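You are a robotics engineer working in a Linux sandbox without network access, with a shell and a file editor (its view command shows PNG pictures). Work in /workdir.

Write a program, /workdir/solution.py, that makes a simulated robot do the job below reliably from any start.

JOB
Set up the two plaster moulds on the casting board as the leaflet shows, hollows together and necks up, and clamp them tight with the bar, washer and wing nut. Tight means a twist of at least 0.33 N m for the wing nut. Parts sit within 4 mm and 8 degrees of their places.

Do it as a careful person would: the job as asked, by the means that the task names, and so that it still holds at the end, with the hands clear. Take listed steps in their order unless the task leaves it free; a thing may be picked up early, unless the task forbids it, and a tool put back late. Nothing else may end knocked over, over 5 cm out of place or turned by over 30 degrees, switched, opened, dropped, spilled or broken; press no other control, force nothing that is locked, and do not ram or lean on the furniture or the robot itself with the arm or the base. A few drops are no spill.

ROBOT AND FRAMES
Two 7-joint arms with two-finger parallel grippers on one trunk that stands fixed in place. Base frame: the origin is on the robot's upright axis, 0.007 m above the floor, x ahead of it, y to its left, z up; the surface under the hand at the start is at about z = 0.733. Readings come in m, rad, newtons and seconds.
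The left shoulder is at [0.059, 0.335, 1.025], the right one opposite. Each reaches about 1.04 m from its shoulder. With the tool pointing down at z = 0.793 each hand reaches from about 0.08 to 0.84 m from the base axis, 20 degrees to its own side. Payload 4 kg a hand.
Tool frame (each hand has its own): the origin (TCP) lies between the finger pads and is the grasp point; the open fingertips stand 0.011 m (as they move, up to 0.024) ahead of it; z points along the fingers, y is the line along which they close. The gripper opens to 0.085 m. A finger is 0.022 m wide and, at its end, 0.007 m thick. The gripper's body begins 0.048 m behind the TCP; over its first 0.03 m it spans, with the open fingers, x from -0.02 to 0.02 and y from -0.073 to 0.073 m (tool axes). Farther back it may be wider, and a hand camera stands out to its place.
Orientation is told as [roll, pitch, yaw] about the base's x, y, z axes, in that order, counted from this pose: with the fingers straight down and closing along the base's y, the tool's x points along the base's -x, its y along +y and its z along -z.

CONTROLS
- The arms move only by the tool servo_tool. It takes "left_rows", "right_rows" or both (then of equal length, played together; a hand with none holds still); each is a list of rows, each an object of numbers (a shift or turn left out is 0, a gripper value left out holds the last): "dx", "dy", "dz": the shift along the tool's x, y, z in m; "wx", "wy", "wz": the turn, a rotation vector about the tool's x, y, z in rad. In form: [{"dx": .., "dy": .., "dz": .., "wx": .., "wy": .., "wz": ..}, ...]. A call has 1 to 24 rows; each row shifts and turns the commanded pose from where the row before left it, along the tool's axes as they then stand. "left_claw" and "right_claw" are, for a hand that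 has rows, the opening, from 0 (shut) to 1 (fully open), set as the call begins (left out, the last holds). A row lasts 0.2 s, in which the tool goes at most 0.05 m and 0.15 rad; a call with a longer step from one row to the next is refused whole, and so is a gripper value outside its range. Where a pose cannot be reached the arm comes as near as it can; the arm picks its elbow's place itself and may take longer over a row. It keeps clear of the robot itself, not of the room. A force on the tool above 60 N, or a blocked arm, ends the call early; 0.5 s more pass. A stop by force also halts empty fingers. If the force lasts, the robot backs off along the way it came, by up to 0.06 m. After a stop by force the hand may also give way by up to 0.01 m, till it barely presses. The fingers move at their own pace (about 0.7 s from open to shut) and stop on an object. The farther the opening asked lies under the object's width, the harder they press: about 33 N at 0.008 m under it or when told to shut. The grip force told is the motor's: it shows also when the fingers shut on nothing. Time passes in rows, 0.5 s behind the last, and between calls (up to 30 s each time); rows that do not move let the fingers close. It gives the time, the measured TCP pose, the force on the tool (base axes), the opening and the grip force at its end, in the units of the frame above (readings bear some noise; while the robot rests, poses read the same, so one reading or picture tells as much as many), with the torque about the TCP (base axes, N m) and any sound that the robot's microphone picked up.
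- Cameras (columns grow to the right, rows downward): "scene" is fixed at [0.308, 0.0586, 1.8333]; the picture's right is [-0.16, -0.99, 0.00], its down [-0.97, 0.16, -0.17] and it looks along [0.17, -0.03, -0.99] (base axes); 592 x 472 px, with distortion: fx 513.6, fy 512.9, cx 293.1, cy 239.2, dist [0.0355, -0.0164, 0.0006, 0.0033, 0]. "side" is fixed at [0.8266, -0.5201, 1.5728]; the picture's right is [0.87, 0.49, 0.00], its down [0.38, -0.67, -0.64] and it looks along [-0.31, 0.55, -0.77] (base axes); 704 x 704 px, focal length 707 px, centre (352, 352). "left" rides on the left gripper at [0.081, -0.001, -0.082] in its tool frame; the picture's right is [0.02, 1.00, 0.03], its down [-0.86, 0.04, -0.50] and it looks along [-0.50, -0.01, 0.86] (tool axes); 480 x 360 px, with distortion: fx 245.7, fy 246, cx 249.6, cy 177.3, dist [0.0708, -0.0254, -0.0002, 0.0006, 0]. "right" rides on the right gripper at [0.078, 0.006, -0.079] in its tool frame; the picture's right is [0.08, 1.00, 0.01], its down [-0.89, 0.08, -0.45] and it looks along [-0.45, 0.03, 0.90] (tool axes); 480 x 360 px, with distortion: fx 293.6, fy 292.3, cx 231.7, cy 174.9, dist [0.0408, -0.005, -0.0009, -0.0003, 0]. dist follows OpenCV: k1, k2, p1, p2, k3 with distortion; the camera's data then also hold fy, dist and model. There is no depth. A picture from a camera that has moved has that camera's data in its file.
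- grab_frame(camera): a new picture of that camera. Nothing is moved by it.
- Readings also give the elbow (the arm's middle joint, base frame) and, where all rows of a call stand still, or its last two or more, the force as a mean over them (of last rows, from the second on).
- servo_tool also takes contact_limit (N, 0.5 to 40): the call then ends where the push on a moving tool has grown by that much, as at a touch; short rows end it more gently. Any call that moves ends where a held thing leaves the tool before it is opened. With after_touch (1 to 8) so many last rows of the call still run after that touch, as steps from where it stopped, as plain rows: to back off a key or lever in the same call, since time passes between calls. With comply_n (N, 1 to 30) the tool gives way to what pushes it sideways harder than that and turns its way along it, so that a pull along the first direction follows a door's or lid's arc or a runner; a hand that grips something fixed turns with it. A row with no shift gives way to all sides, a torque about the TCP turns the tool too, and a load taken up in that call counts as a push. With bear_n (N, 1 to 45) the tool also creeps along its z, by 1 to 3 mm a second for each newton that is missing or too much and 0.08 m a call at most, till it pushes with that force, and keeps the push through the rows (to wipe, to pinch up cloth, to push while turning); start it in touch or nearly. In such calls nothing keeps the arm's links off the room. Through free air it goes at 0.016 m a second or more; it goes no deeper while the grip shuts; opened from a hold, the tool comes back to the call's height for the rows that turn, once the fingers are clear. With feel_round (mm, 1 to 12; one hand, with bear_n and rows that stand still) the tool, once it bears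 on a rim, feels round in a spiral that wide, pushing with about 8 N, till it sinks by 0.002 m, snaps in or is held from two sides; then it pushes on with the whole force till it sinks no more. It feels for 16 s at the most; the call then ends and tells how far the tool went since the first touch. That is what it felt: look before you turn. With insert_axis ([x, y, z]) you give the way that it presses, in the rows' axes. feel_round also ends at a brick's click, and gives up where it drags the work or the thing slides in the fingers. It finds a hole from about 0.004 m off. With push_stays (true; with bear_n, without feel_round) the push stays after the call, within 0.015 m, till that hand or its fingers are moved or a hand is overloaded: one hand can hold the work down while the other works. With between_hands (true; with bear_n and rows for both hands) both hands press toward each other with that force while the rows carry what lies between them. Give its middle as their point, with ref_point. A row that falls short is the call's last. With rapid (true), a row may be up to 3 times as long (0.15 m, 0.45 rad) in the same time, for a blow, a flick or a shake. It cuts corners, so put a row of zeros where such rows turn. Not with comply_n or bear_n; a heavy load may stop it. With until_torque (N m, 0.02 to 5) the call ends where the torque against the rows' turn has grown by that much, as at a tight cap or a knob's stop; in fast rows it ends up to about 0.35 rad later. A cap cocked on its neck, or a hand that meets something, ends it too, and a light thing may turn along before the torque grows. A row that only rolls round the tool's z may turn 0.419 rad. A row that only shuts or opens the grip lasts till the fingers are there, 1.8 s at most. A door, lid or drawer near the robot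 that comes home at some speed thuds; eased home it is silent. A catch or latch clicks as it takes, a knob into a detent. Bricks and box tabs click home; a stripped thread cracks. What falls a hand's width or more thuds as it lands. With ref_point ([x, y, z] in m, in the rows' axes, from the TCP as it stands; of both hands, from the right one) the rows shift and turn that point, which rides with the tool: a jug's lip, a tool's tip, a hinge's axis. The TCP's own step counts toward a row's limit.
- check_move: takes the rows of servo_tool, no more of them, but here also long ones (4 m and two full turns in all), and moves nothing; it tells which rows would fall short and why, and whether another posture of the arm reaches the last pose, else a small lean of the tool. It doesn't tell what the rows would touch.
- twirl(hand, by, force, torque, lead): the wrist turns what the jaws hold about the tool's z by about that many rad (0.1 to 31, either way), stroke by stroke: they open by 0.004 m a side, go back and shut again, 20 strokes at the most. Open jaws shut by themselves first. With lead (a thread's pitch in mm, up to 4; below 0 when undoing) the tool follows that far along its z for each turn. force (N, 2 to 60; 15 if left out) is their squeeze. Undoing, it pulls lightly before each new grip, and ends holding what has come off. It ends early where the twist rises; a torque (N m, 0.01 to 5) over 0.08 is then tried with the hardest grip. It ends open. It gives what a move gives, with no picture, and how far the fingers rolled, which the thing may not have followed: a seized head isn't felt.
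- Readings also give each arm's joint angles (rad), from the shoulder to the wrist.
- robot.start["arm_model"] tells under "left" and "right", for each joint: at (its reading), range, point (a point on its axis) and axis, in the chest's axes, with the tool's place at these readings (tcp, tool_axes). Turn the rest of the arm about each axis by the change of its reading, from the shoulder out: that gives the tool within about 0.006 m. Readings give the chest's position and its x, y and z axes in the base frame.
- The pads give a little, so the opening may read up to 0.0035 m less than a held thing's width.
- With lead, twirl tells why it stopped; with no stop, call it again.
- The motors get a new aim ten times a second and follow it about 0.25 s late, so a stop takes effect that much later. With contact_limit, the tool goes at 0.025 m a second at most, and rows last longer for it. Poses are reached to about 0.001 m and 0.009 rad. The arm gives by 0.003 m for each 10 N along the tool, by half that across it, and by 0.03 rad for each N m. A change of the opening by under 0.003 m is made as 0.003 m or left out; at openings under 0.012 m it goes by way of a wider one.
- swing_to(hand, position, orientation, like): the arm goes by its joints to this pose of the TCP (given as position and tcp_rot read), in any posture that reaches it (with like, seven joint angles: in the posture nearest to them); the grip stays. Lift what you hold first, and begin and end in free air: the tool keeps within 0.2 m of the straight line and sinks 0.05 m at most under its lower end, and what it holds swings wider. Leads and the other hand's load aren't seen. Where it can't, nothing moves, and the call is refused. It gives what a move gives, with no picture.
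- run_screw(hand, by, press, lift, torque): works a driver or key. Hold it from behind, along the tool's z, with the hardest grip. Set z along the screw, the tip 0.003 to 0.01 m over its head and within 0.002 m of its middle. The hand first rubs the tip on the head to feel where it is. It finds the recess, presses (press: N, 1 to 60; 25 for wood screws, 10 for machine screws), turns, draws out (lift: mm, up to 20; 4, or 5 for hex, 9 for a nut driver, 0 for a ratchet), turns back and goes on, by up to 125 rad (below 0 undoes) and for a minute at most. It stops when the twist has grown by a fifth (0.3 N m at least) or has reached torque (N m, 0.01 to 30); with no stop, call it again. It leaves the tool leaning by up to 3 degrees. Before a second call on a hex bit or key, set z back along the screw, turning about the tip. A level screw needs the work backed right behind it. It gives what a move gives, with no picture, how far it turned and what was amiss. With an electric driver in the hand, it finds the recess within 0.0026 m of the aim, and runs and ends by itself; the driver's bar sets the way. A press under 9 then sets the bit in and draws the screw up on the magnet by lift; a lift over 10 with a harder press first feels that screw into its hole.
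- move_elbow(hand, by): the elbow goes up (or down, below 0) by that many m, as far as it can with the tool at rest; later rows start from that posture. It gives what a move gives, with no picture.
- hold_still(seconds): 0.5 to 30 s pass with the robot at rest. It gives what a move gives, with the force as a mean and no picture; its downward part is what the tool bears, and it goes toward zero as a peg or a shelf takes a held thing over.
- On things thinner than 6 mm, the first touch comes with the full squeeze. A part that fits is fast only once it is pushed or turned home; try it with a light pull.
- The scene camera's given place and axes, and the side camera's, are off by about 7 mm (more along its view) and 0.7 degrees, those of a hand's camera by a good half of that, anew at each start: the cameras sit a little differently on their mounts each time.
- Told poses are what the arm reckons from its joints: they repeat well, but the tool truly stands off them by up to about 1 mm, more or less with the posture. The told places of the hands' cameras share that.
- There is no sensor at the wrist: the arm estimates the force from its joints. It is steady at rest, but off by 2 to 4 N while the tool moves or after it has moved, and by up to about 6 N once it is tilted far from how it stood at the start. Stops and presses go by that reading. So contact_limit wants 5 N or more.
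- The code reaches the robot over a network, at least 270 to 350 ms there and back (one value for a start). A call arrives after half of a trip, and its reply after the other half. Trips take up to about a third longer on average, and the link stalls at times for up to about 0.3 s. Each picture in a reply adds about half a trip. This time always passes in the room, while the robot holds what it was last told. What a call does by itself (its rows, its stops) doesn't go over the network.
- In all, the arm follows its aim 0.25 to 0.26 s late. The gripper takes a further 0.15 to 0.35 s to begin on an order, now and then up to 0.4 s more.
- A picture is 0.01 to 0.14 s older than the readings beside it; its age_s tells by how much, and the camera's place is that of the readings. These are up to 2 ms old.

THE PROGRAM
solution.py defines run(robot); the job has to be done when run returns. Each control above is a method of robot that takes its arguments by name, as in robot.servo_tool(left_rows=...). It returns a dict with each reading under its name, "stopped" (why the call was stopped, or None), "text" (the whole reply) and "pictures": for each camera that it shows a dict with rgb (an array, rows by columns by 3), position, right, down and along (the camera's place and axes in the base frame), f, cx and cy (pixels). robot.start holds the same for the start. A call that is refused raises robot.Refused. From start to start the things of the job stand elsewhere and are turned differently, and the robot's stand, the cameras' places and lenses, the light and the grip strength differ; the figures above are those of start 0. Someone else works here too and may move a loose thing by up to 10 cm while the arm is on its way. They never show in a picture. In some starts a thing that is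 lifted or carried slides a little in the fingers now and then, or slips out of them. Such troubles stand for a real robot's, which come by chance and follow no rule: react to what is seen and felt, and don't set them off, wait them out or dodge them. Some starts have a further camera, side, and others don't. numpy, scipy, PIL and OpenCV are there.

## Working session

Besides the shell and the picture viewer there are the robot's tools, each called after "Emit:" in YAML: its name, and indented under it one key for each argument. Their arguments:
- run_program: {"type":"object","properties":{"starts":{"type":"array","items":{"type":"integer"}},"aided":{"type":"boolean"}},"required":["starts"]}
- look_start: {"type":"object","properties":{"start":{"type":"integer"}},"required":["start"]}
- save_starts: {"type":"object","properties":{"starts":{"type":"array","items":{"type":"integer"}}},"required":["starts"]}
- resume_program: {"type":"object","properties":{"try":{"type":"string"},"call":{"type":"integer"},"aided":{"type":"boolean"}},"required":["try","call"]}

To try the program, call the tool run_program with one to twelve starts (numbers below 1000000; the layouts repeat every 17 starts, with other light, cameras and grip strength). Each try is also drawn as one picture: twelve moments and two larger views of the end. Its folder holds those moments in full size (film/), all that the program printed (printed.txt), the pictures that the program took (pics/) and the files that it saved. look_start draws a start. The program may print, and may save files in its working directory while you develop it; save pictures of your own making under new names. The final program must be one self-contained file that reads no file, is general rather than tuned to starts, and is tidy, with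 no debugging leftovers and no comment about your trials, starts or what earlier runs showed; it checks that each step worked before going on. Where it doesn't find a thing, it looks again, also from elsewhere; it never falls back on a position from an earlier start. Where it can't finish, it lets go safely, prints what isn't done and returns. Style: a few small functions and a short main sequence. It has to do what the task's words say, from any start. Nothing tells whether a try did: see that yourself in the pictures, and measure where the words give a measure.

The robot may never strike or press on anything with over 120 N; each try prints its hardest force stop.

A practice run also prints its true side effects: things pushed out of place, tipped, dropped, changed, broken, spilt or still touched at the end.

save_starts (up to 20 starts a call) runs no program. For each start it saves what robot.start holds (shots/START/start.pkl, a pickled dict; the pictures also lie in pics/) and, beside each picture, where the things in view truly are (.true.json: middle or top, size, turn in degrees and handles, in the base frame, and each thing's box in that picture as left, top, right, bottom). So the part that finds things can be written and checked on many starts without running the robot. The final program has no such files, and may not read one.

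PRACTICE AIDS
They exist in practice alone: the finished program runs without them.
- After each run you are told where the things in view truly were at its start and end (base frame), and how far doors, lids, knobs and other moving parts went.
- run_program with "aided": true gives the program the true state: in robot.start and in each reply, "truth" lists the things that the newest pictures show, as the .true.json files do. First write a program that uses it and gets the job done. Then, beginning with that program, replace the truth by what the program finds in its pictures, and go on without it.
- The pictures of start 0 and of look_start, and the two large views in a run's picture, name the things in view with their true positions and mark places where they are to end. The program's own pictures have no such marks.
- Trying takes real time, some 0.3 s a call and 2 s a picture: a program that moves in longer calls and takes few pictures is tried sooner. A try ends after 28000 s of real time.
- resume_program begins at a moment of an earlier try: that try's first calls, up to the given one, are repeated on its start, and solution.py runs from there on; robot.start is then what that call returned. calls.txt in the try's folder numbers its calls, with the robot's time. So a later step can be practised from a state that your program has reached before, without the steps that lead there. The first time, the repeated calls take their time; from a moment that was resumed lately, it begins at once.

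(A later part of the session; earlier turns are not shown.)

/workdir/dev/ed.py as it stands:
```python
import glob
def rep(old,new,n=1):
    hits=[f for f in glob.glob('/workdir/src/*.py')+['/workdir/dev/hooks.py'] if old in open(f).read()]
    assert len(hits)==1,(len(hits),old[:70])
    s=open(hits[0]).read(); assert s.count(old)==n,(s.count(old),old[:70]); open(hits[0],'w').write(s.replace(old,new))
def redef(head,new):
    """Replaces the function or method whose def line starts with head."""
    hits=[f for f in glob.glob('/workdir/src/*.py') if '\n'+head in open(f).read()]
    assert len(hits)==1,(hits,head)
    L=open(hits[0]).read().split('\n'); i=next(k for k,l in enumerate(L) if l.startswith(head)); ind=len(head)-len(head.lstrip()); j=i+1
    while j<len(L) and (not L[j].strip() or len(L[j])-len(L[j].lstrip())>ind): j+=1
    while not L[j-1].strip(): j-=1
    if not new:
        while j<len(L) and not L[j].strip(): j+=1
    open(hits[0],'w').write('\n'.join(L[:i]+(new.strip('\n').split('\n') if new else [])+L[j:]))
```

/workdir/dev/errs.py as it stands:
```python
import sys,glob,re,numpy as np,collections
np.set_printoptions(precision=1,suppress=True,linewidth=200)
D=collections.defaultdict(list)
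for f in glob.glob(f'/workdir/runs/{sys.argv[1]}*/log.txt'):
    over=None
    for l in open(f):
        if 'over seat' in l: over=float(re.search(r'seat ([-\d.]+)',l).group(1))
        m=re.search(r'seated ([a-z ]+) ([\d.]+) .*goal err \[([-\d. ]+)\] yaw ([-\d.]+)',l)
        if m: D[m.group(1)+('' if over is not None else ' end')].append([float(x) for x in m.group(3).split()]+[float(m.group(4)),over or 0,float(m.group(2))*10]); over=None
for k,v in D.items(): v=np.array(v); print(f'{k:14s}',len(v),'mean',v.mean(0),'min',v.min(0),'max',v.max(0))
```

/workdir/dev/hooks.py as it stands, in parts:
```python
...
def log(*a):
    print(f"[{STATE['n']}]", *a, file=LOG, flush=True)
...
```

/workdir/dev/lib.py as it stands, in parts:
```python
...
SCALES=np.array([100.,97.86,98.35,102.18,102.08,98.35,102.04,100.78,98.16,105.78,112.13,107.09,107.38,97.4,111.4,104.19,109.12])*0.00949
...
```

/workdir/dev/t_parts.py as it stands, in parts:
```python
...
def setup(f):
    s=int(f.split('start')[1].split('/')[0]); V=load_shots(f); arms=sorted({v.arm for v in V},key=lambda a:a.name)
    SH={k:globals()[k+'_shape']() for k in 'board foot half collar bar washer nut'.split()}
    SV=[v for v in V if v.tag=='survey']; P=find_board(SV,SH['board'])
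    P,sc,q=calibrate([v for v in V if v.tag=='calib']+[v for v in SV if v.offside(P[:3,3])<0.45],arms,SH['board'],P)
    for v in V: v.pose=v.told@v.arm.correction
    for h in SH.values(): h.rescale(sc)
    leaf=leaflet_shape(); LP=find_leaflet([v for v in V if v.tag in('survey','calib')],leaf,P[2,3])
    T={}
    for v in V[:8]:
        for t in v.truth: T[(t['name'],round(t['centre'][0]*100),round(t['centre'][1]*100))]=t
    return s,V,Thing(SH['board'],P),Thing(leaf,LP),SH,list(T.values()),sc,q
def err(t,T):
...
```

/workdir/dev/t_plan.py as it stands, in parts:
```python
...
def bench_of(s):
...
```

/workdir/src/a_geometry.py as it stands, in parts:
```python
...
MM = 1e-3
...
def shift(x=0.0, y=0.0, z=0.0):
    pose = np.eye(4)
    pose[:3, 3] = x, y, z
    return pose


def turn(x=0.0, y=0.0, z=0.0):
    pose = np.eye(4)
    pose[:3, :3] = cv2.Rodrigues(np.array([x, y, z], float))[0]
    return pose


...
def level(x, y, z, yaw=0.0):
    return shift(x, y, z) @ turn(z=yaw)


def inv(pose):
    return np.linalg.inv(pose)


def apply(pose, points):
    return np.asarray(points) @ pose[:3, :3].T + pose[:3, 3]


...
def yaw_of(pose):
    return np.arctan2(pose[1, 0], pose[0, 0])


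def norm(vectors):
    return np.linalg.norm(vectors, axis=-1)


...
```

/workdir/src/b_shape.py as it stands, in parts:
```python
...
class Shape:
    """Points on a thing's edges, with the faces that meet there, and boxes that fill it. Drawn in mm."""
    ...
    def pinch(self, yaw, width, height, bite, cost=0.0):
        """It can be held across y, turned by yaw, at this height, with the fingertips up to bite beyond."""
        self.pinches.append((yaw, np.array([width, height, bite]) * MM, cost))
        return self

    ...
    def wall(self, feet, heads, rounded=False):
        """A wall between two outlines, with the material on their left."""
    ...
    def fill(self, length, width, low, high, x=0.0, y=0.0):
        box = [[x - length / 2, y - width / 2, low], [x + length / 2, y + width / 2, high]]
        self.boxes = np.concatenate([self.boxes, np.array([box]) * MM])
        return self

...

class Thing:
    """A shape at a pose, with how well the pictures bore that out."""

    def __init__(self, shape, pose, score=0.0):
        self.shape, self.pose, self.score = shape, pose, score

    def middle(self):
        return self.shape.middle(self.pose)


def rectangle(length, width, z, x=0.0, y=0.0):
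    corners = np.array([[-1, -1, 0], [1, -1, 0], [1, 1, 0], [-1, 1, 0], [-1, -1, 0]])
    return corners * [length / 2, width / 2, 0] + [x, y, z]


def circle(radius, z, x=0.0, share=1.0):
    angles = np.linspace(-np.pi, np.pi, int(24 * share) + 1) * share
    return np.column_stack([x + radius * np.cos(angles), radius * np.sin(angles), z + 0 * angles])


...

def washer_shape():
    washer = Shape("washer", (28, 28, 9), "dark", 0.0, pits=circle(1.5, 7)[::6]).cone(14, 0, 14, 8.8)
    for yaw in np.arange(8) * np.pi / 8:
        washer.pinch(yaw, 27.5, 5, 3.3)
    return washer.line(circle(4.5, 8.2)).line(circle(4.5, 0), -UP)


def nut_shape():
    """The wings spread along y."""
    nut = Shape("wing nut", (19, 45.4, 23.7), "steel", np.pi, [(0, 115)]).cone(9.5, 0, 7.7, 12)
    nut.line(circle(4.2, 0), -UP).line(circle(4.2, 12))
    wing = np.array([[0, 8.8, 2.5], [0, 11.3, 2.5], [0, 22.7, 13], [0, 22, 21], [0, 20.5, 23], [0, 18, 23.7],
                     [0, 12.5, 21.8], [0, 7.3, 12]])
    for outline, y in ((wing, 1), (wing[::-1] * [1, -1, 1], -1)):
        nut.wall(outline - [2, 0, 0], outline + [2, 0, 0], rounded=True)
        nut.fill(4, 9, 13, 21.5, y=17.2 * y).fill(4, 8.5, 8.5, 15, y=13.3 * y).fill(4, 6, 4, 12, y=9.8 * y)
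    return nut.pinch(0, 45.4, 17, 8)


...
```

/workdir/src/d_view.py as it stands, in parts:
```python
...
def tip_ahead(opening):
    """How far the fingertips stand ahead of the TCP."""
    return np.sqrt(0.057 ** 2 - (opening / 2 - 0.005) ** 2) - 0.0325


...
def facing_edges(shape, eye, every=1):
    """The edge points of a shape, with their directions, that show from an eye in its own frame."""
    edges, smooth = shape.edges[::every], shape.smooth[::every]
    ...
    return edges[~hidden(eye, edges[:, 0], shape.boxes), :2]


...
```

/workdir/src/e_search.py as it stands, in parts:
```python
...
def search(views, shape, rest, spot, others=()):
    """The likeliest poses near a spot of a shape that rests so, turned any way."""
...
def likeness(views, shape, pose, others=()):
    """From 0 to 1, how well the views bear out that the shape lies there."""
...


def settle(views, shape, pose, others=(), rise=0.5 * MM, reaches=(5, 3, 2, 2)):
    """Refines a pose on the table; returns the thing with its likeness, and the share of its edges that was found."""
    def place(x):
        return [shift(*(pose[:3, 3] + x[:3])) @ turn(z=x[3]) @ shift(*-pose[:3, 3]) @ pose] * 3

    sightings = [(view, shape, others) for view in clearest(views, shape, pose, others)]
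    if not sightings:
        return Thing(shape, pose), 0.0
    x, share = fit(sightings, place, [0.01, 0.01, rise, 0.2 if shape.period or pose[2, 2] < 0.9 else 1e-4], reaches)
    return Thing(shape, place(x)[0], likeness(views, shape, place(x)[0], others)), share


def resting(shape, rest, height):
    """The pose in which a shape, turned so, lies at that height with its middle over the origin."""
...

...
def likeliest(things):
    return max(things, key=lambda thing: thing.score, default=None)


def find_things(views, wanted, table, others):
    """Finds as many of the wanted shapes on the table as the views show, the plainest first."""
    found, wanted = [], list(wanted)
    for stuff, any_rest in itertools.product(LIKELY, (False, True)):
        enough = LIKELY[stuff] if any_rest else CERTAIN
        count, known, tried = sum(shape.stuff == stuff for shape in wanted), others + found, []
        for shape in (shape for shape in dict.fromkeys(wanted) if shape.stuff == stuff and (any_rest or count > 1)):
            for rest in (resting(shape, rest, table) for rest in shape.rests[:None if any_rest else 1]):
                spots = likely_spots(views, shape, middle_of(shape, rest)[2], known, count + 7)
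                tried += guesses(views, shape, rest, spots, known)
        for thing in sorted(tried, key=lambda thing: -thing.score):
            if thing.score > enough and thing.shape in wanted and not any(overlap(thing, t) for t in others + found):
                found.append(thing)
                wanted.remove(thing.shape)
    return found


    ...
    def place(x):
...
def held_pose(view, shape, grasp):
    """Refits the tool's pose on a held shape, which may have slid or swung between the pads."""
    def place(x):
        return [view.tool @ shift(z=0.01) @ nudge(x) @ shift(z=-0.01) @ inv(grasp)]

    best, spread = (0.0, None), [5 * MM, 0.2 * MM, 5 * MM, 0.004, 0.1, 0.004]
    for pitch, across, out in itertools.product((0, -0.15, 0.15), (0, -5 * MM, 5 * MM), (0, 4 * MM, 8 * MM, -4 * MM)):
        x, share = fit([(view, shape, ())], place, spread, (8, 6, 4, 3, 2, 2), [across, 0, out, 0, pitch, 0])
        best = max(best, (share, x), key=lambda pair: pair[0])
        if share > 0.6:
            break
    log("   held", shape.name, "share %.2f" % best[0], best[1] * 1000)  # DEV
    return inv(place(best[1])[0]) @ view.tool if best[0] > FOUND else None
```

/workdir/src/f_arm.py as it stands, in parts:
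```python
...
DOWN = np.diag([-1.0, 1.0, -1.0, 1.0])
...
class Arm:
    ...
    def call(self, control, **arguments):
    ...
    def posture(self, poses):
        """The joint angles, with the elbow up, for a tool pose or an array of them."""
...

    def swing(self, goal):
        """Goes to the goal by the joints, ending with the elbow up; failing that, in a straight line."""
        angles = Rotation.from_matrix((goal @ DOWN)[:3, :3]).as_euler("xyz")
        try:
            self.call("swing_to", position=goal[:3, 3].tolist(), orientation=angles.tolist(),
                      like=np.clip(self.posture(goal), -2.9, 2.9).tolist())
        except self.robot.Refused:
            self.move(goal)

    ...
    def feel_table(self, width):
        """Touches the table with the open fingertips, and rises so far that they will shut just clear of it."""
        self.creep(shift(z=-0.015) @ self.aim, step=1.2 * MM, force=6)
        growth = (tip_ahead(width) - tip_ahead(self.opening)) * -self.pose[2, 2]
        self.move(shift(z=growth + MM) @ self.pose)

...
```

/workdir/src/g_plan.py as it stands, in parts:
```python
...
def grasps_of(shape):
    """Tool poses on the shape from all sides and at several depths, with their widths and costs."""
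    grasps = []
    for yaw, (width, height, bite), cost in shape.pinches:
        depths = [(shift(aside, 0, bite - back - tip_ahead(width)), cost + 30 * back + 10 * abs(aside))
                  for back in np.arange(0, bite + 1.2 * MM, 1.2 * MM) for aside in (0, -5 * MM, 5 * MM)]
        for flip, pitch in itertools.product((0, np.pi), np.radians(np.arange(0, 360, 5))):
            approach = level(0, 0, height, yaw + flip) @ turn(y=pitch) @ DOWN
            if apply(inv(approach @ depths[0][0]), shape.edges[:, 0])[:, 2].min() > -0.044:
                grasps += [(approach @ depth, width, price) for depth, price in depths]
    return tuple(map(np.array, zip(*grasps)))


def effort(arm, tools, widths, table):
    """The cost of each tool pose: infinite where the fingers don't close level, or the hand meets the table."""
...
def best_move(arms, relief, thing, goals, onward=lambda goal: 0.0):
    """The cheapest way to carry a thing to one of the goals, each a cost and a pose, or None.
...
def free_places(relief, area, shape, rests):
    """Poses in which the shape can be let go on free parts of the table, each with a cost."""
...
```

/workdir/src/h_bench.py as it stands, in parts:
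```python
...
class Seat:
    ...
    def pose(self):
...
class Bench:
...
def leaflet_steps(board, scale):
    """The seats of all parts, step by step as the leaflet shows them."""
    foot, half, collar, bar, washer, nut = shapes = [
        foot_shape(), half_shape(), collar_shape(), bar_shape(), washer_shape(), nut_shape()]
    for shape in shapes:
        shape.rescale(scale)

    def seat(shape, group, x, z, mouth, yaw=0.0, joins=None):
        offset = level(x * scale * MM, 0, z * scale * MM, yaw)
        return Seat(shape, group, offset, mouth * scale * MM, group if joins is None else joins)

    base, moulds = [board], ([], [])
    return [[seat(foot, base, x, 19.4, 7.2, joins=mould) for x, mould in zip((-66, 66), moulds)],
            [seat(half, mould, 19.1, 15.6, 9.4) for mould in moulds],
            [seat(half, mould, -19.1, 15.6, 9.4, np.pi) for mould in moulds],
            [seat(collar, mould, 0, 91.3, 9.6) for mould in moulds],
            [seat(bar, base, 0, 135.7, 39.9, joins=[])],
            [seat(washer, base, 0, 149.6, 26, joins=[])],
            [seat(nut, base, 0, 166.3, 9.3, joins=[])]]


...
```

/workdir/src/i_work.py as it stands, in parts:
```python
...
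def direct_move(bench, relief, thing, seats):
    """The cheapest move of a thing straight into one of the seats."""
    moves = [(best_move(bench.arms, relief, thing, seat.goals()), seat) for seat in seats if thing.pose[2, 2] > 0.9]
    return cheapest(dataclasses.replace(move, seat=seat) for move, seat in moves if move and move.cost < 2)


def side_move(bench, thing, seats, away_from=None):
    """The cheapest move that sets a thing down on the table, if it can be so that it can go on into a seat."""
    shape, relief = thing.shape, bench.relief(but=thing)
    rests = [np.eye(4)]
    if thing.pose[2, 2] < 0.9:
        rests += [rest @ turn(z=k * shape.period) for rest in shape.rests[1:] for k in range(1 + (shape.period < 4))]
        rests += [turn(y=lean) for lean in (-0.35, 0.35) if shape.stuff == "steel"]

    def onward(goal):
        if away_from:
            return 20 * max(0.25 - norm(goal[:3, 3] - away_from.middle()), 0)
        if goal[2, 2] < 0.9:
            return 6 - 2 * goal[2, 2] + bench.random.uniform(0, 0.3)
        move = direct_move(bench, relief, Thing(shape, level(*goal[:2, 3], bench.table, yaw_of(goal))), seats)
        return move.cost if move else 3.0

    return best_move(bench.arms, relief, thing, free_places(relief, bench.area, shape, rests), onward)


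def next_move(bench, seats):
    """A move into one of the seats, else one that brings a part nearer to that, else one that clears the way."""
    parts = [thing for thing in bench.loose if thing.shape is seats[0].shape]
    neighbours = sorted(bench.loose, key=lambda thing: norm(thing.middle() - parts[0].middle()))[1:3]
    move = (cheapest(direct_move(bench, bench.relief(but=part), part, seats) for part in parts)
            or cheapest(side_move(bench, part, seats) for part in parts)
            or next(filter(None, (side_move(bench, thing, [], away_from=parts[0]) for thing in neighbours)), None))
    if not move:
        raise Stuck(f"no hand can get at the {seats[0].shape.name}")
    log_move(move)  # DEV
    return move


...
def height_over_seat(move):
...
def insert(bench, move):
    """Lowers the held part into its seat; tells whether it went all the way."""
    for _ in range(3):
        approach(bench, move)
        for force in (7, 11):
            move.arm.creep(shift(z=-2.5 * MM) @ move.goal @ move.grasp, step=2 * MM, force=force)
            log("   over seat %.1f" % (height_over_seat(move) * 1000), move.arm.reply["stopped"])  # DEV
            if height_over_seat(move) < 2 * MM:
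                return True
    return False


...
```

```bash
cd /workdir && ls runs/018_start1/pics | grep -c true; ls runs/018_start1 | grep -v "^o\|^cp"; for r in runs/018_*; do echo $r; grep -A1 "held washer" $r/log.txt | grep -v "^--" | paste - - | cut -c1-170 | sed 's/  */ /g' | head -7; done
```

```text
0
calls.txt
film
film.png
log.txt
pics
printed.txt
solution.py
trace.txt
runs/018_start0
[375] held washer share 0.64 [ 4.4 0.1 0.7 -0.6 -350.8 -0.1]	[375] err [ 1.9 -0.2 -1. ] yaw 0.0 tilt 19.9/0
[378] held washer share 0.84 [ 0.5 -0. 1.3 0.1 -135.6 -0. ]	[378] err [ 1.2 -0.1 -1.7] yaw -0.0 tilt 8.1/20
[384] held washer share 0.70 [ 2. -0. -3.3 0.2 -13.4 -0. ]	[384] err [ 0.8 -0.6 1.2] yaw 0.0 tilt 0.9/16
[387] held washer share 0.94 [-0.3 -0.1 0.6 0.4 0.3 -0.1]	[387] err [ 1. -0.2 0.7] yaw -0.0 tilt 0.2/17
[393] held washer share 0.66 [ 0.6 0.1 -1.2 -0.4 2.5 0.1]	[393] err [ 0.4 -0.1 1.8] yaw -0.0 tilt 0.2/10
[396] held washer share 0.92 [ -0.9 -0.1 0.7 0.4 -18.9 -0.1]	[396] err [ 1.3 -1.2 1. ] yaw 0.0 tilt 0.8/10
[402] held washer share 0.53 [ 0.8 0. -0.8 -0.1 28.2 0. ]	[402] err [0. 1.4 1.5] yaw 0.0 tilt 1.7/11
runs/018_start1
[264] held washer share 0.69 [ 5.3 0. 0.2 -0.1 -376.1 -0. ]	[264] err [ 0.8 1.6 -0.5] yaw -0.0 tilt 21.3/0
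[267] held washer share 0.86 [ 0.1 0.1 -0. -0.4 -78.9 0. ]	[267] err [ 0.3 1. -0.4] yaw -0.0 tilt 4.8/21
[273] held washer share 0.87 [ -0.1 -0.1 0.8 0.4 -35.7 -0. ]	[273] err [ 0.7 1.2 -1.5] yaw -0.0 tilt 2.0/26
[276] held washer share 0.92 [ 0.6 0. -0.4 -0.2 -3.2 -0. ]	[276] err [ 0.3 1.1 -0.8] yaw 0.0 tilt 0.4/28
[282] held washer share 0.74 [-0. -0.1 0.3 0.3 -5.4 -0. ]	[282] err [ 0.1 0.6 -1. ] yaw 0.0 tilt 0.2/28
[285] held washer share 0.92 [-0.3 -0. -0.1 0.1 -8.3 0. ]	[285] err [ 0. 0.7 -0.9] yaw 0.0 tilt 0.7/28
[291] held washer share 0.65 [ 0.7 -0.1 -0.9 0.3 1. -0. ]	[291] err [0.4 0.2 0.2] yaw 0.0 tilt 0.0/29
runs/018_start10
[245] held washer share 0.77 [ -1.4 -0.1 -0.4 0.9 -21.9 0. ]	[245] err [-0.4 -0.3 -1.3] yaw -0.0 tilt 1.4/1
[248] held washer share 0.70 [ -0.4 0.2 0.5 -1.1 -14.3 -0.2]	[248] err [-1.1 -1.3 -2.4] yaw -0.0 tilt 0.5/1
runs/018_start2
[247] held washer share 0.79 [ 0.2 -0.3 -0.1 1. -6.8 -0. ]	[247] err [-0.1 0.1 0.1] yaw -0.0 tilt 0.4/0
[250] held washer share 0.85 [ 0.3 -0.1 -0.8 0.3 6.1 -0. ]	[250] err [-0.8 -0. 0.2] yaw -0.0 tilt 0.3/0
[256] held washer share 0.84 [ 0.5 0.2 -1.1 -1. 7.5 0.1]	[256] err [-0.5 0.2 0.4] yaw 0.0 tilt 0.7/0
[259] held washer share 0.80 [-0.2 -0. 1.1 0. -6.6 -0. ]	[259] err [-0.5 0.5 0.5] yaw -0.0 tilt 0.6/1
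[265] held washer share 0.85 [-0.4 -0.1 0.1 0.3 3.8 -0. ]	[265] err [0.1 0.5 0.5] yaw -0.0 tilt 0.2/0
[268] held washer share 0.82 [-0.2 -0.1 -0. 0.2 -2.3 -0. ]	[268] err [-0.4 0.6 0.7] yaw -0.0 tilt 0.1/0
[274] held washer share 0.80 [ 0.9 0.2 -1.2 -0.7 14.6 0. ]	[274] err [0.8 0.5 1.2] yaw -0.0 tilt 4.9/4
runs/018_start4
[247] held washer share 0.84 [-0.6 0. -0.7 -0. -1.1 -0. ]	[247] err [0.2 0.3 0. ] yaw -0.0 tilt 0.2/0
[250] held washer share 0.82 [ 0.6 0. 0. -0.2 1.6 -0. ]	[250] err [ 0.2 0.3 -0.8] yaw -0.0 tilt 0.1/0
[256] held washer share 0.87 [ 0.4 0.1 0. -0.6 -6. -0. ]	[256] err [ 0.2 0.4 -0.7] yaw -0.0 tilt 0.4/0
[259] held washer share 0.82 [-0.8 -0. 0. 0.1 -4.7 -0. ]	[259] err [-0.5 -0. -0.2] yaw -0.0 tilt 0.3/0
runs/018_start5
[245] held washer share 0.88 [-0.5 -0.1 -1.3 0.5 4.1 0. ]	[245] err [-0.4 -1.5 0.2] yaw 0.0 tilt 0.5/0
[248] held washer share 0.75 [ 0. 0. -0. -0.1 -2. -0. ]	[248] err [-0.5 -1. -0.2] yaw 0.0 tilt 0.2/0
[254] held washer share 0.84 [-0. -0.1 0.5 0.5 -1.4 0. ]	[254] err [-1.1 -1.3 -0.1] yaw 0.0 tilt 0.1/0
[257] held washer share 0.72 [ 0.3 0.2 -0.2 -0.9 -4.1 -0. ]	[257] err [ 0.2 -0.7 -0. ] yaw -0.0 tilt 0.1/0
[263] held washer share 0.88 [ 0. 0.1 1. -0.5 1.9 -0. ]	[263] err [-0.3 -1.2 -0.1] yaw 0.0 tilt 0.2/0
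[266] held washer share 0.72 [ -0.3 -0. -0.5 0. -19.1 0. ]	[266] err [-0.2 -1. -0.7] yaw 0.0 tilt 1.2/0
runs/018_start6
[246] held washer share 0.84 [-0.1 0. -0.8 0. 0.7 -0. ]	[246] err [0.3 0.1 0.6] yaw -0.0 tilt 0.3/0
[249] held washer share 0.74 [-0.1 0. 0.3 -0.2 -8.2 -0. ]	[249] err [-0.4 0.1 -0.4] yaw -0.0 tilt 0.3/0
[255] held washer share 0.84 [ 0.9 -0.1 0.4 0.6 3. 0. ]	[255] err [-0.6 -0.2 -0.2] yaw -0.0 tilt 0.3/0
[258] held washer share 0.75 [-0.7 0.1 -0.2 -0.6 2.3 0. ]	[258] err [-0.3 -0.5 -0.4] yaw -0.0 tilt 0.1/0
[264] held washer share 0.86 [ 0. -0.1 0.1 0.3 5.5 -0. ]	[264] err [-0.2 0.2 -0.2] yaw -0.0 tilt 0.2/0
[267] held washer share 0.76 [ 0.2 -0. -0.6 0. -0.4 -0. ]	[267] err [-0.8 0.1 0. ] yaw -0.0 tilt 0.2/0
[273] held washer share 0.87 [-0.4 -0. 0.2 0.1 4.3 -0. ]	[273] err [-0.6 -0.3 0.4] yaw 0.0 tilt 0.2/0
runs/018_start7
[321] held washer share 0.86 [-0.3 0. -0.3 -0.1 8.4 0. ]	[321] err [-0.3 0.1 0.1] yaw 0.0 tilt 0.4/0
[324] held washer share 0.81 [-0.9 -0.1 0.3 0.6 -7.3 0. ]	[324] err [-0.3 -0.2 -0.4] yaw 0.0 tilt 0.2/0
```

```bash
cd /workdir && cat > /tmp/w.py <<'E'
import cv2,numpy as np
ims=[]
for f in ['018_start0/o375','018_start1/o264','018_start4/o247','018_start1/o285']:
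    im=cv2.imread(f'/workdir/runs/{f}_held.jpg'); g=(im[...,1].astype(int)-im[...,2]>100); y,x=np.nonzero(g[60:]); c=(x.mean(),y.mean()+60)
    ims.append(cv2.resize(cv2.getRectSubPix(im,(260,260),c),None,fx=2,fy=2,interpolation=cv2.INTER_CUBIC))
cv2.imwrite('/tmp/m.jpg',np.vstack([np.hstack(ims[:2]),np.hstack(ims[2:])]))
E
python3 /tmp/w.py; for r in runs/018_*; do grep -A1 " held " $r/log.txt | grep -v "^--" | paste - - | sed 's/  */ /g; s/\[ /[/g' | grep -v washer | awk -v r=$r '{for(i=1;i<=NF;i++) if($i=="share"){a=substr($(i+2),2);c=$(i+4);p=$(i+6); if(a*a+c*c>5||p*p>1600) print substr(r,10),$0}}' | cut -c1-150; done
```

```text
start0 [91] held mould foot share 0.77 [0.8 -0. -2.1 1.3 -5. -2.4]	[91] err [-0.5 -1. 1.5] yaw 71.8 tilt 90.1/90
start1 [435] held wing nut share 0.63 [-3. 0.1 3.2 -0. 69.6 -0. ]	[435] err [0.9 1.3 -3.4] yaw -0.6 tilt 16.2/20
start10 [268] held wing nut share 0.50 [1.1 0.1 -2.5 0.5 3.4 -0.4]	[268] err [-0.8 1.3 0.2] yaw -0.2 tilt 115.5/115
start10 [308] held wing nut share 0.57 [0.3 -0.2 1.4 1.2 -56.3 0. ]	[308] err [0.2 0. -1.2] yaw 0.1 tilt 3.1/0
start10 [311] held wing nut share 0.66 [-1. -0.1 -0.2 0.5 70.3 0. ]	[311] err [0.1 0.1 -1.7] yaw -0.0 tilt 4.1/3
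start2 [326] held wing nut share 0.68 [2.9 -0.2 -3.1 1.4 -111.8 -0.6]	[326] err [1.1 -0.3 2.7] yaw -0.8 tilt 121.5/114
start2 [443] held wing nut share 0.59 [-1.3 -0.4 3.1 2. -8.2 -0.1]	[443] err [-0.1 0. -1.5] yaw 0.2 tilt 20.7/20
start4 [279] held wing nut share 0.62 [0.3 0.1 0.6 -0.1 -82.3 0.1]	[279] err [-0.7 1.2 -0.6] yaw -0.1 tilt 119.8/115
start7 [47] held mould foot share 0.79 [-0.5 0.1 3.2 0.2 -4.8 1.4]	[47] err [-0.4 0.3 -0.4] yaw 0.3 tilt 0.3/0
start7 [141] held mould half share 0.79 [-0.1 -0. 4. 0.1 -16.8 0.9]	[141] err [-0.3 1. -0.2] yaw 0.1 tilt 0.9/1
start7 [164] held mould half share 0.43 [-0.5 -0. 6.3 0.2 17.3 0.9]	[164] err [0.1 -0.1 -0.5] yaw -0.4 tilt 1.0/1
start7 [344] held wing nut share 0.59 [-2.7 -0.1 2.8 0.5 33.6 -0. ]	[344] err [0.8 0.4 -3. ] yaw 0.2 tilt 18.4/23
```

View /tmp/m.jpg

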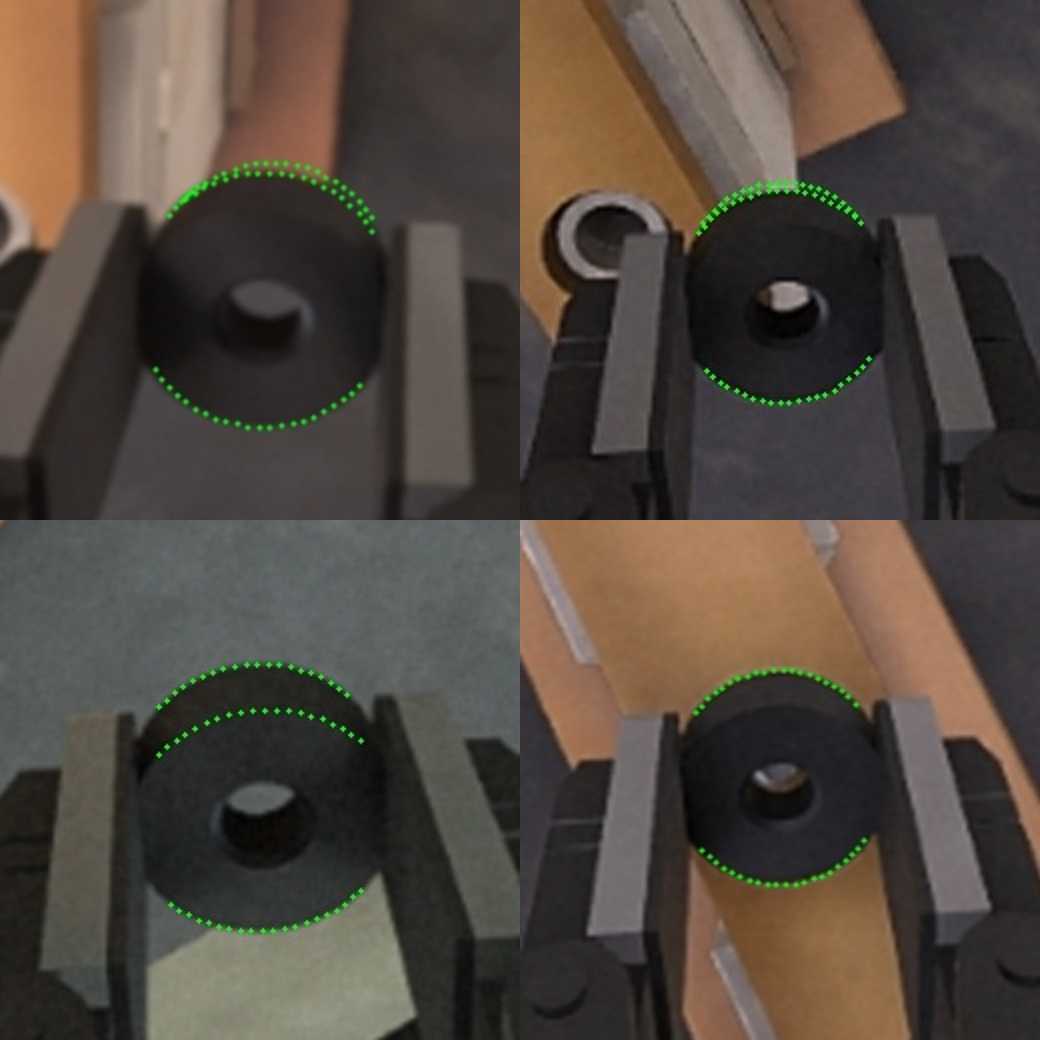

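```bash
cd /workdir && python3 dev/errs.py 018; python3 - <<'E'
import glob,re,numpy as np,collections
np.set_printoptions(precision=1,suppress=True,linewidth=200)
D=collections.defaultdict(list)
for f in sorted(glob.glob('/workdir/runs/018*/log.txt')):
    name=None; R=collections.defaultdict(list)
    for l in open(f):
        m=re.search(r'err \[([-\d. ]+)\]',l)
        if ' held ' in l: name=re.search(r'held ([a-z ]+) share',l).group(1)
        if 'calibrated' in l: sc=l.split(']')[-1].split()[0][:5]
        if 'over seat' in l: R['over '+name.split()[-1]].append(float(re.search(r'seat ([-\d.]+)',l).group(1)))
        if not m: continue
        e=[float(x) for x in m.group(1).split()]
        if max(np.abs(e))>4: continue
        if ' review ' in l: k='review '+re.search(r'review ([a-z ]+) ',l).group(1); R['table'].append(e[2])
        elif 'track' in l: k='track'
        elif 'found' in l: continue
        elif 'seated' in l: R[re.search(r'seated ([a-z ]+) ',l).group(1).split()[-1]].append(e[2]); continue
        else: k='held '+name
        D[k].append(e)
    print(f.split('/')[-2],sc,{k:round(float(np.median(v)),1) for k,v in R.items()})
for k,v in sorted(D.items()): v=np.array(v); print(f'{k:22s}',len(v),v.mean(0),v.std(0))
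E
```

```text
mould foot     16 mean [-0.5 -0.1 -1.2 -0.1  0.7  9.1] min [-1.2 -1.5 -1.6 -0.6 -0.2  8.5] max [ 0.4  1.1 -0.6  0.6  1.6  9.4]
mould half     32 mean [-0.3  0.  -1.4 -0.1  0.8  6.9] min [-1.6 -1.5 -1.8 -0.5  0.   6.2] max [ 1.   1.2 -0.4  0.5  1.6  7.7]
mould collar   16 mean [-0.  -0.  -1.2  0.1  1.   7.4] min [-0.7 -1.6 -1.9 -0.4  0.1  6. ] max [ 0.8  1.3 -0.4  0.9  1.7  8.2]
clamp bar      8 mean [-0.3  0.  -2.1  0.   1.7  7.7] min [-1.5 -1.6 -2.8 -0.5  1.4  7. ] max [ 0.5  1.1 -1.7  0.4  2.   8.6]
washer         8 mean [-0.5  0.  -2.3  0.   1.5  9. ] min [-1.1 -1.1 -2.7  0.   0.3  8.6] max [ 0.3  1.1 -1.7  0.   2.   9.3]
wing nut       7 mean [-0.1 -0.3 -1.6  0.3  0.8  7.6] min [-1.2 -1.1 -2.7 -0.3 -0.1  7.1] max [1.6 0.6 0.1 0.6 1.7 8.2]
wing nut end   7 mean [-0.4  0.  -1.7 -0.6  0.   7.2] min [-1.1 -1.3 -1.9 -3.7  0.   6.6] max [ 1.3  1.1 -1.1  2.1  0.   7.5]
018_start0 0.949 {'table': -0.1, 'over foot': 0.6, 'foot': -0.9, 'over half': 0.2, 'half': -0.4, 'over collar': 0.8, 'collar': -0.5, 'over bar': 4.0, 'bar': -1.7, 'over washer': 18.0, 'washer': -1.7}
018_start1 0.929 {'table': 0.2, 'over foot': 0.1, 'foot': -0.9, 'over half': 0.7, 'half': -1.4, 'over collar': 1.1, 'collar': -0.5, 'over bar': 2.0, 'bar': -1.9, 'over washer': 18.7, 'washer': -2.3, 'over nut': -0.1, 'nut': -0.5}
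018_start10 1.063 {'table': -0.1, 'over foot': 0.9, 'foot': -1.2, 'over half': 0.4, 'half': -1.5, 'over collar': 0.6, 'collar': -0.8, 'over bar': 1.4, 'bar': -2.3, 'over washer': 0.9, 'washer': -2.2, 'over nut': 1.2, 'nut': -2.2}
018_start2 0.935 {'table': -0.5, 'over foot': 1.4, 'foot': -1.5, 'over half': 1.1, 'half': -1.7, 'over collar': 1.2, 'collar': -1.5, 'over bar': 1.9, 'bar': -1.8, 'over washer': 2.8, 'washer': -2.2, 'over nut': 0.8, 'nut': -1.8}
018_start4 0.968 {'table': -0.3, 'over foot': 0.9, 'foot': -1.1, 'over half': 1.0, 'half': -1.8, 'over collar': 1.0, 'collar': -1.9, 'over bar': 1.9, 'bar': -2.8, 'over washer': 2.0, 'washer': -2.7, 'over nut': 0.4, 'nut': -1.6}
018_start5 0.935 {'table': -0.3, 'over foot': 0.5, 'foot': -1.5, 'over half': 1.1, 'half': -1.7, 'over collar': 1.3, 'collar': -1.4, 'over bar': 1.9, 'bar': -1.9, 'over washer': 2.2, 'washer': -2.2, 'over nut': 1.7, 'nut': -2.3}
018_start6 0.966 {'table': -0.1, 'over foot': 0.9, 'foot': -0.6, 'over half': 0.8, 'half': -1.3, 'over collar': 1.1, 'collar': -1.5, 'over bar': 2.0, 'bar': -2.4, 'over washer': 2.5, 'washer': -2.4, 'over nut': 0.6, 'nut': -1.4}
018_start7 0.958 {'table': -0.5, 'over foot': 0.4, 'foot': -1.6, 'over half': 1.2, 'half': -1.8, 'over collar': 1.3, 'collar': -1.4, 'over bar': 2.8, 'bar': -2.4, 'over washer': 1.6, 'washer': -2.5, 'over nut': 0.9, 'nut': -1.6}
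held clamp bar         27 [-0.1  0.3 -0.4] [0.3 0.5 0.4]
held mould collar      32 [ 0.1  0.4 -0.5] [0.5 0.4 0.4]
held mould foot        37 [-0.2 -0.  -0.6] [0.5 0.7 0.5]
held mould half        64 [-0.2 -0.  -0.5] [0.4 0.6 0.4]
held washer            106 [ 0.1 -0.1 -0.1] [0.6 0.7 0.9]
held wing nut          29 [-0.  -0.2 -0.8] [0.5 0.9 1.1]
review clamp bar       30 [-0.3  0.2 -0.2] [0.5 0.4 0.3]
review mould collar    51 [-0.3 -0.   0.3] [0.6 0.5 0.4]
review mould foot      63 [-0.3 -0.1 -0.4] [0.6 0.6 0.3]
review mould half      96 [-0.2 -0.1 -0.4] [0.6 0.6 0.4]
review washer          60 [0.1 0.1 0.1] [0.6 0.6 0.3]
review wing nut        93 [ 0.  -0.5 -0.3] [1.1 1.3 0.5]
track                  264 [ 0.  -0.1 -0.3] [0.8 0.6 0.7]
```

```bash
cd /workdir && cp -r src /tmp/src_018 && cat > /tmp/e1.py <<'E'
import sys; sys.path.insert(0,'/workdir/dev')
from ed import *
# seats
rep("seat(foot, base, x, 19.4, 7.2,","seat(foot, base, x, 20.3, 6.3,")
rep("mould, 19.1, 15.6, 9.4)","mould, 19.1, 15.8, 9.2)")
rep("mould, -19.1, 15.6, 9.4,","mould, -19.1, 15.8, 9.2,")
rep("mould, 0, 91.3, 9.6)","mould, 0, 91.9, 9.2)")
rep("base, 0, 135.7, 39.9,","base, 0, 137.6, 38.3,")
rep("base, 0, 149.6, 26,","base, 0, 151.9, 24,")
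rep("base, 0, 166.3, 9.3,","base, 0, 167, 8.9,")
rep("if height_over_seat(move) < 2 * MM:","if height_over_seat(move) < 2.5 * MM:")
# washer, nut
redef("def washer_shape(",'''
def washer_shape():
    washer = Shape("washer", (28, 28, 9), "dark", 0.0, pits=circle(1.5, 7)[::6])
    washer.wall(circle(14, 0), circle(14, 8.8)).wall(circle(4.4, 0.4)[::-1], circle(4.4, 8.2)[::-1])
    washer.smooth[:] = True
    for yaw in np.arange(8) * np.pi / 8:
        washer.pinch(yaw, 27.5, 5, 3.3).fill(6.6, 6.6, 0, 8.8, 9.2 * np.cos(2 * yaw), 9.2 * np.sin(2 * yaw))
    return washer
''')
rep('np.pi, [(0, 115)]).cone','np.pi, [(0, 115), (0, 98.5)]).cone')
rep("[5 * MM, 0.2 * MM, 5 * MM, 0.004, 0.1, 0.004]","[2 * MM, 0.2 * MM, 3 * MM, 0.004, 0.015, 0.004]")
rep("for back in np.arange(0, bite + 1.2 * MM, 1.2 * MM) for aside in (0, -5 * MM, 5 * MM)]",
    "for back in np.arange(0, bite - MM, MM) for aside in np.array([0, -5, 5, -8, 8]) * MM]")
E
python3 /tmp/e1.py; export OMP_NUM_THREADS=1 OPENBLAS_NUM_THREADS=1; cat > /tmp/t.py <<'E'
import sys; sys.path.insert(0,'/workdir/dev')
from t_plan import *
for s in (0,1,10):
    b=bench_of(s); nut=[t for t in b.loose if t.shape.stuff=='steel'][0]
    G,W,C=grasps_of(nut.shape); print(len(G))
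    for rest in nut.shape.rests[1:]:
      P=level(.5,.3,0,0)@resting(nut.shape,rest,b.table); e=effort(b.arms[0],P@G,W,b.table); T=P@G
      tilt=np.round(np.degrees(np.arctan2(T[:,0,2],-T[:,2,2])))
      for t in sorted(set(tilt[e<9])):
        k=np.flatnonzero((tilt==t)&(e<9)); k=k[np.argmin(C[k])]
        if t<=0 and s==1: print(t,'cost %.2f'%C[k],[(apply(inv(G[k]),[0,0,h*MM*SCALES[s]])[[0,2]]-[0,tip_ahead(W[k])])*1000 for h in (13,17,21)])
E
python3 /tmp/t.py
```

```text
5040
5040
-45.0 cost 0.26 [array([-4.51, -0.16]), array([-8.  , -1.43]), array([-11.49,  -2.7 ])]
-40.0 cost 0.26 [array([-4.41, -0.47]), array([-8.  , -1.43]), array([-11.59,  -2.39])]
-35.0 cost 0.26 [array([-4.34, -0.78]), array([-8.  , -1.43]), array([-11.66,  -2.07])]
-30.0 cost 0.23 [array([-4.3 , -2.11]), array([-8.  , -2.43]), array([-11.7 ,  -2.75])]
-25.0 cost 0.23 [array([-4.29, -2.43]), array([-8.  , -2.43]), array([-11.71,  -2.43])]
-20.0 cost 0.23 [array([-4.3 , -2.75]), array([-8.  , -2.43]), array([-11.7 ,  -2.11])]
-15.0 cost 0.23 [array([-4.34, -3.07]), array([-8.  , -2.43]), array([-11.66,  -1.78])]
-10.0 cost 0.18 [array([ 3.59, -2.39]), array([ 0.  , -1.43]), array([-3.59, -0.47])]
-5.0 cost 0.15 [array([ 3.49, -3.7 ]), array([ 0.  , -2.43]), array([-3.49, -1.16])]
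-0.0 cost 0.12 [array([ 3.37, -5.  ]), array([ 0.  , -3.43]), array([-3.37, -1.86])]
-44.0 cost 0.17 [array([-4.96, -2.3 ]), array([-8.  , -4.43]), array([-11.04,  -6.56])]
-39.0 cost 0.17 [array([-4.78, -2.57]), array([-8.  , -4.43]), array([-11.22,  -6.29])]
-34.0 cost 0.17 [array([-4.63, -2.86]), array([-8.  , -4.43]), array([-11.37,  -6.  ])]
-29.0 cost 0.17 [array([-4.51, -3.16]), array([-8.  , -4.43]), array([-11.49,  -5.7 ])]
-24.0 cost 0.17 [array([ 4.41, -3.47]), array([ 8.  , -4.43]), array([11.59, -5.39])]
-23.0 cost 0.17 [array([-4.41, -3.47]), array([-8.  , -4.43]), array([-11.59,  -5.39])]
-19.0 cost 0.17 [array([ 4.34, -3.78]), array([ 8.  , -4.43]), array([11.66, -5.07])]
-18.0 cost 0.17 [array([-4.34, -3.78]), array([-8.  , -4.43]), array([-11.66,  -5.07])]
-14.0 cost 0.15 [array([-3.7 , -2.11]), array([ 0.  , -2.43]), array([ 3.7 , -2.75])]
-13.0 cost 0.15 [array([ 3.7 , -2.11]), array([ 0.  , -2.43]), array([-3.7 , -2.75])]
-9.0 cost 0.12 [array([-3.71, -3.43]), array([ 0.  , -3.43]), array([ 3.71, -3.43])]
-8.0 cost 0.12 [array([ 3.71, -3.43]), array([ 0.  , -3.43]), array([-3.71, -3.43])]
-3.0 cost 0.09 [array([ 3.7 , -4.75]), array([ 0.  , -4.43]), array([-3.7 , -4.11])]
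5760
```

```bash
cd /workdir && cat > /tmp/e2.py <<'E'
import sys; sys.path.insert(0,'/workdir/dev')
from ed import *
rep("self.move(shift(z=growth + MM) @ self.pose)","self.move(shift(z=growth + 0.5 * MM) @ self.pose)")
# ranking
redef("class Thing:",'''
class Thing:
    """A shape at a pose, with how well the pictures bore that out, and by how many edge points."""

    def __init__(self, shape, pose, score=0.0, detail=0.0):
        self.shape, self.pose, self.score, self.detail = shape, pose, score, detail

    def middle(self):
        return self.shape.middle(self.pose)

    def upright(self):
        return self.pose[2, 2] > 0.9

    def credit(self):
        """Ranks rival readings of a picture: a plain face fits anything of its size, and most things stand upright."""
        return self.score * self.detail ** 0.3 * (1.1 if self.upright() and self.shape.stuff == "white" else 1.0)
''')
rep("    return Thing(shape, place(x)[0], likeness(views, shape, place(x)[0], others)), share",
"""    pose = place(x)[0]
    detail = np.mean([len(facing_edges(shape, apply(inv(pose), view.pose[:3, 3]))) for view, _, _ in sightings])
    return Thing(shape, pose, likeness(views, shape, pose, others), detail), share""")
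rep("max(things, key=lambda thing: thing.score, default=None)","max(things, key=Thing.credit, default=None)")
rep("sorted(tried, key=lambda thing: -thing.score)","sorted(tried, key=Thing.credit, reverse=True)")
redef("    def swing(",'''
    def swing(self, goal, detours=2):
        """Goes to the goal by the joints, ending with the elbow up; failing that, by way of an upright pose."""
        angles = Rotation.from_matrix((goal @ DOWN)[:3, :3]).as_euler("xyz")
        try:
            self.call("swing_to", position=goal[:3, 3].tolist(), orientation=angles.tolist(),
                      like=np.clip(self.posture(goal), -2.9, 2.9).tolist())
        except self.robot.Refused:
            if not detours:
                raise
            bearing = np.arctan2(*(goal[:3, 3] + self.pose[:3, 3] - 2 * self.shoulder)[1::-1])
            height = max(goal[2, 3], self.pose[2, 3]) + 0.04
            self.swing(level(*self.shoulder[:2], height, bearing + np.pi) @ shift(-0.45) @ DOWN, detours - 1)
            self.swing(goal, detours - 1)
''')
redef("def side_move(",'''
def side_move(bench, thing, seats):
    """The cheapest move that stands a thing where it can go on into a seat, else lays it where it can be stood up."""
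    shape, relief = thing.shape, bench.relief(but=thing)
    leans = [turn(y=lean) for lean in ((0, -0.35, 0.35) if shape.stuff == "steel" else (0,))]      # it rights itself
    sides = [rest @ turn(z=k * shape.period) for rest in shape.rests[1:] for k in range(1 + (shape.period < 4))]
    stands, lies = (free_places(relief, bench.area, shape, rests) for rests in (leans, sides))

    def seating(goal):
        move = direct_move(bench, relief, Thing(shape, level(*goal[:2, 3], bench.table, yaw_of(goal))), seats)
        return move.cost if move else 3.0

    def standing_up(goal):
        return 0.0 if best_move(bench.arms, relief, Thing(shape, goal), stands[:72]) else 3.0 - goal[2, 2]

    return (best_move(bench.arms, relief, thing, stands, seating)
            or not thing.upright() and best_move(bench.arms, relief, thing, lies, standing_up))


def clearing_move(bench, thing, part):
    """The cheapest move that takes a thing away from a part that it is in the way of."""
    relief = bench.relief(but=thing)
    return best_move(bench.arms, relief, thing, free_places(relief, bench.area, thing.shape, [np.eye(4)]),
                     lambda goal: 20 * max(0.25 - norm(goal[:3, 3] - part.middle()), 0))
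''')
rep("(side_move(bench, thing, [], away_from=parts[0]) for thing in neighbours)","(clearing_move(bench, thing, parts[0]) for thing in neighbours)")
rep("for seat in seats if thing.pose[2, 2] > 0.9]","for seat in seats if thing.upright()]")
E
python3 /tmp/e2.py; export OMP_NUM_THREADS=1 OPENBLAS_NUM_THREADS=1; cd dev; sed -i "s/P=find_board(SV,SH\['board'\])/P=find_board(SV,SH['board']).pose/; s/Thing(leaf,LP)/LP/" t_parts.py; (time python3 t_parts.py > /tmp/parts.txt 2>&1 &) ; time python3 t_plan.py $(seq 0 16); cat /tmp/parts.txt
```

```text
0 13  fL fL hL hL hL hR0.3t10 cR cR0.2t-15 bL wR0.1t5 nL1.5t-40[SIDE t55 up0.94 1s] nL
1 12  fL fR0.1t5 hL hL hL hL cL cR bL wL0.2t5 nR0.6t-10[SIDE t-10 up-0.42 1s] nL1.5t-40[SIDE t55 up0.94 0s] nL
2 13  fL fR hL hL hR hL cR cL bL wL0.1t5 nL0.3t5[SIDE t5 up-0.42 1s] nL1.5t-40[SIDE t55 up0.94 0s] nR
3 13  fL fR hL hR hR hR0.1t5 cL cR bL wL0.1t-5 nR1.5t-40[SIDE t55 up0.94 0s] nL
4 13  fL fR hL hR hR hR0.2t-5 cL cR bL wL nL0.1[SIDE t0 up-0.42 1s] nL1.5t-40[SIDE t55 up0.94 0s] nR
5 13  fL0.1t-5 fL0.1t-5 hR hL hR hL cL cR bL wL nL1.7t-40[SIDE t55 up0.94 0s] nL
6 12  fL fR hL hR hR hL0.3t-15[SIDE t-15 up1.00 1s] hR cL cR0.1t-5 bR wR nL0.1[SIDE t0 up-0.42 1s] nL1.5t-40[SIDE t55 up0.94 0s] nR
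7 13  fR fL hR hL hL hR cL cL bL wL nL0.1[SIDE t-0 up-0.42 1s] nL1.5t-40[SIDE t55 up0.94 0s] nL
8 12  fL fR hL hL hL hL0.1 cR cL bL wL nL1.5t-40[SIDE t55 up0.94 0s] nL
9 13  fL fR hL hR hR hL cL cR bL wR nL0.1[SIDE t0 up-0.42 1s] nL1.5t-40[SIDE t55 up0.94 0s] nL
10 13  fR fL hL hL hL hR0.1 cL cL bL wL nL1.5t-35[SIDE t60 up0.94 0s] nL
11 13  fL fL0.1t5 hL hL hL hR cR cR bL wL nL1.6t-25[SIDE t70 up0.94 0s] nL
12 13  fR fL hL hL hR hR0.2t10 cL cL bL wL nR1.6t-25[SIDE t70 up0.94 1s] nL
13 12  fR fL hL hL hL hR0.1t5 cL cR bL wL nL1.5t-40[SIDE t55 up0.94 0s] nL
14 13  fL fL hL hR0.1 hR hL0.1t10 cL cR0.2t-10 bL wR0.1t-5 nR1.5t-40[SIDE t55 up0.94 1s] nL
15 13  fL fL hL hL hR hL cR cR bL wL nR1.5t-40[SIDE t55 up0.94 1s] nR
16 13  fR fL hL hL hL hR cL cL bL wR nR1.5t-40[SIDE t55 up0.94 0s] nL
1 [0.67 0.33 0.14] sc 0.12% q0.75 11 b0.95 f0.90 f0.89 c0.87 c0.86 h0.82 h0.81 h0.78 h0.74 n0.74 w0.58 5 18s
real	0m46.264s
user	0m45.258s
sys	0m0.273s
```

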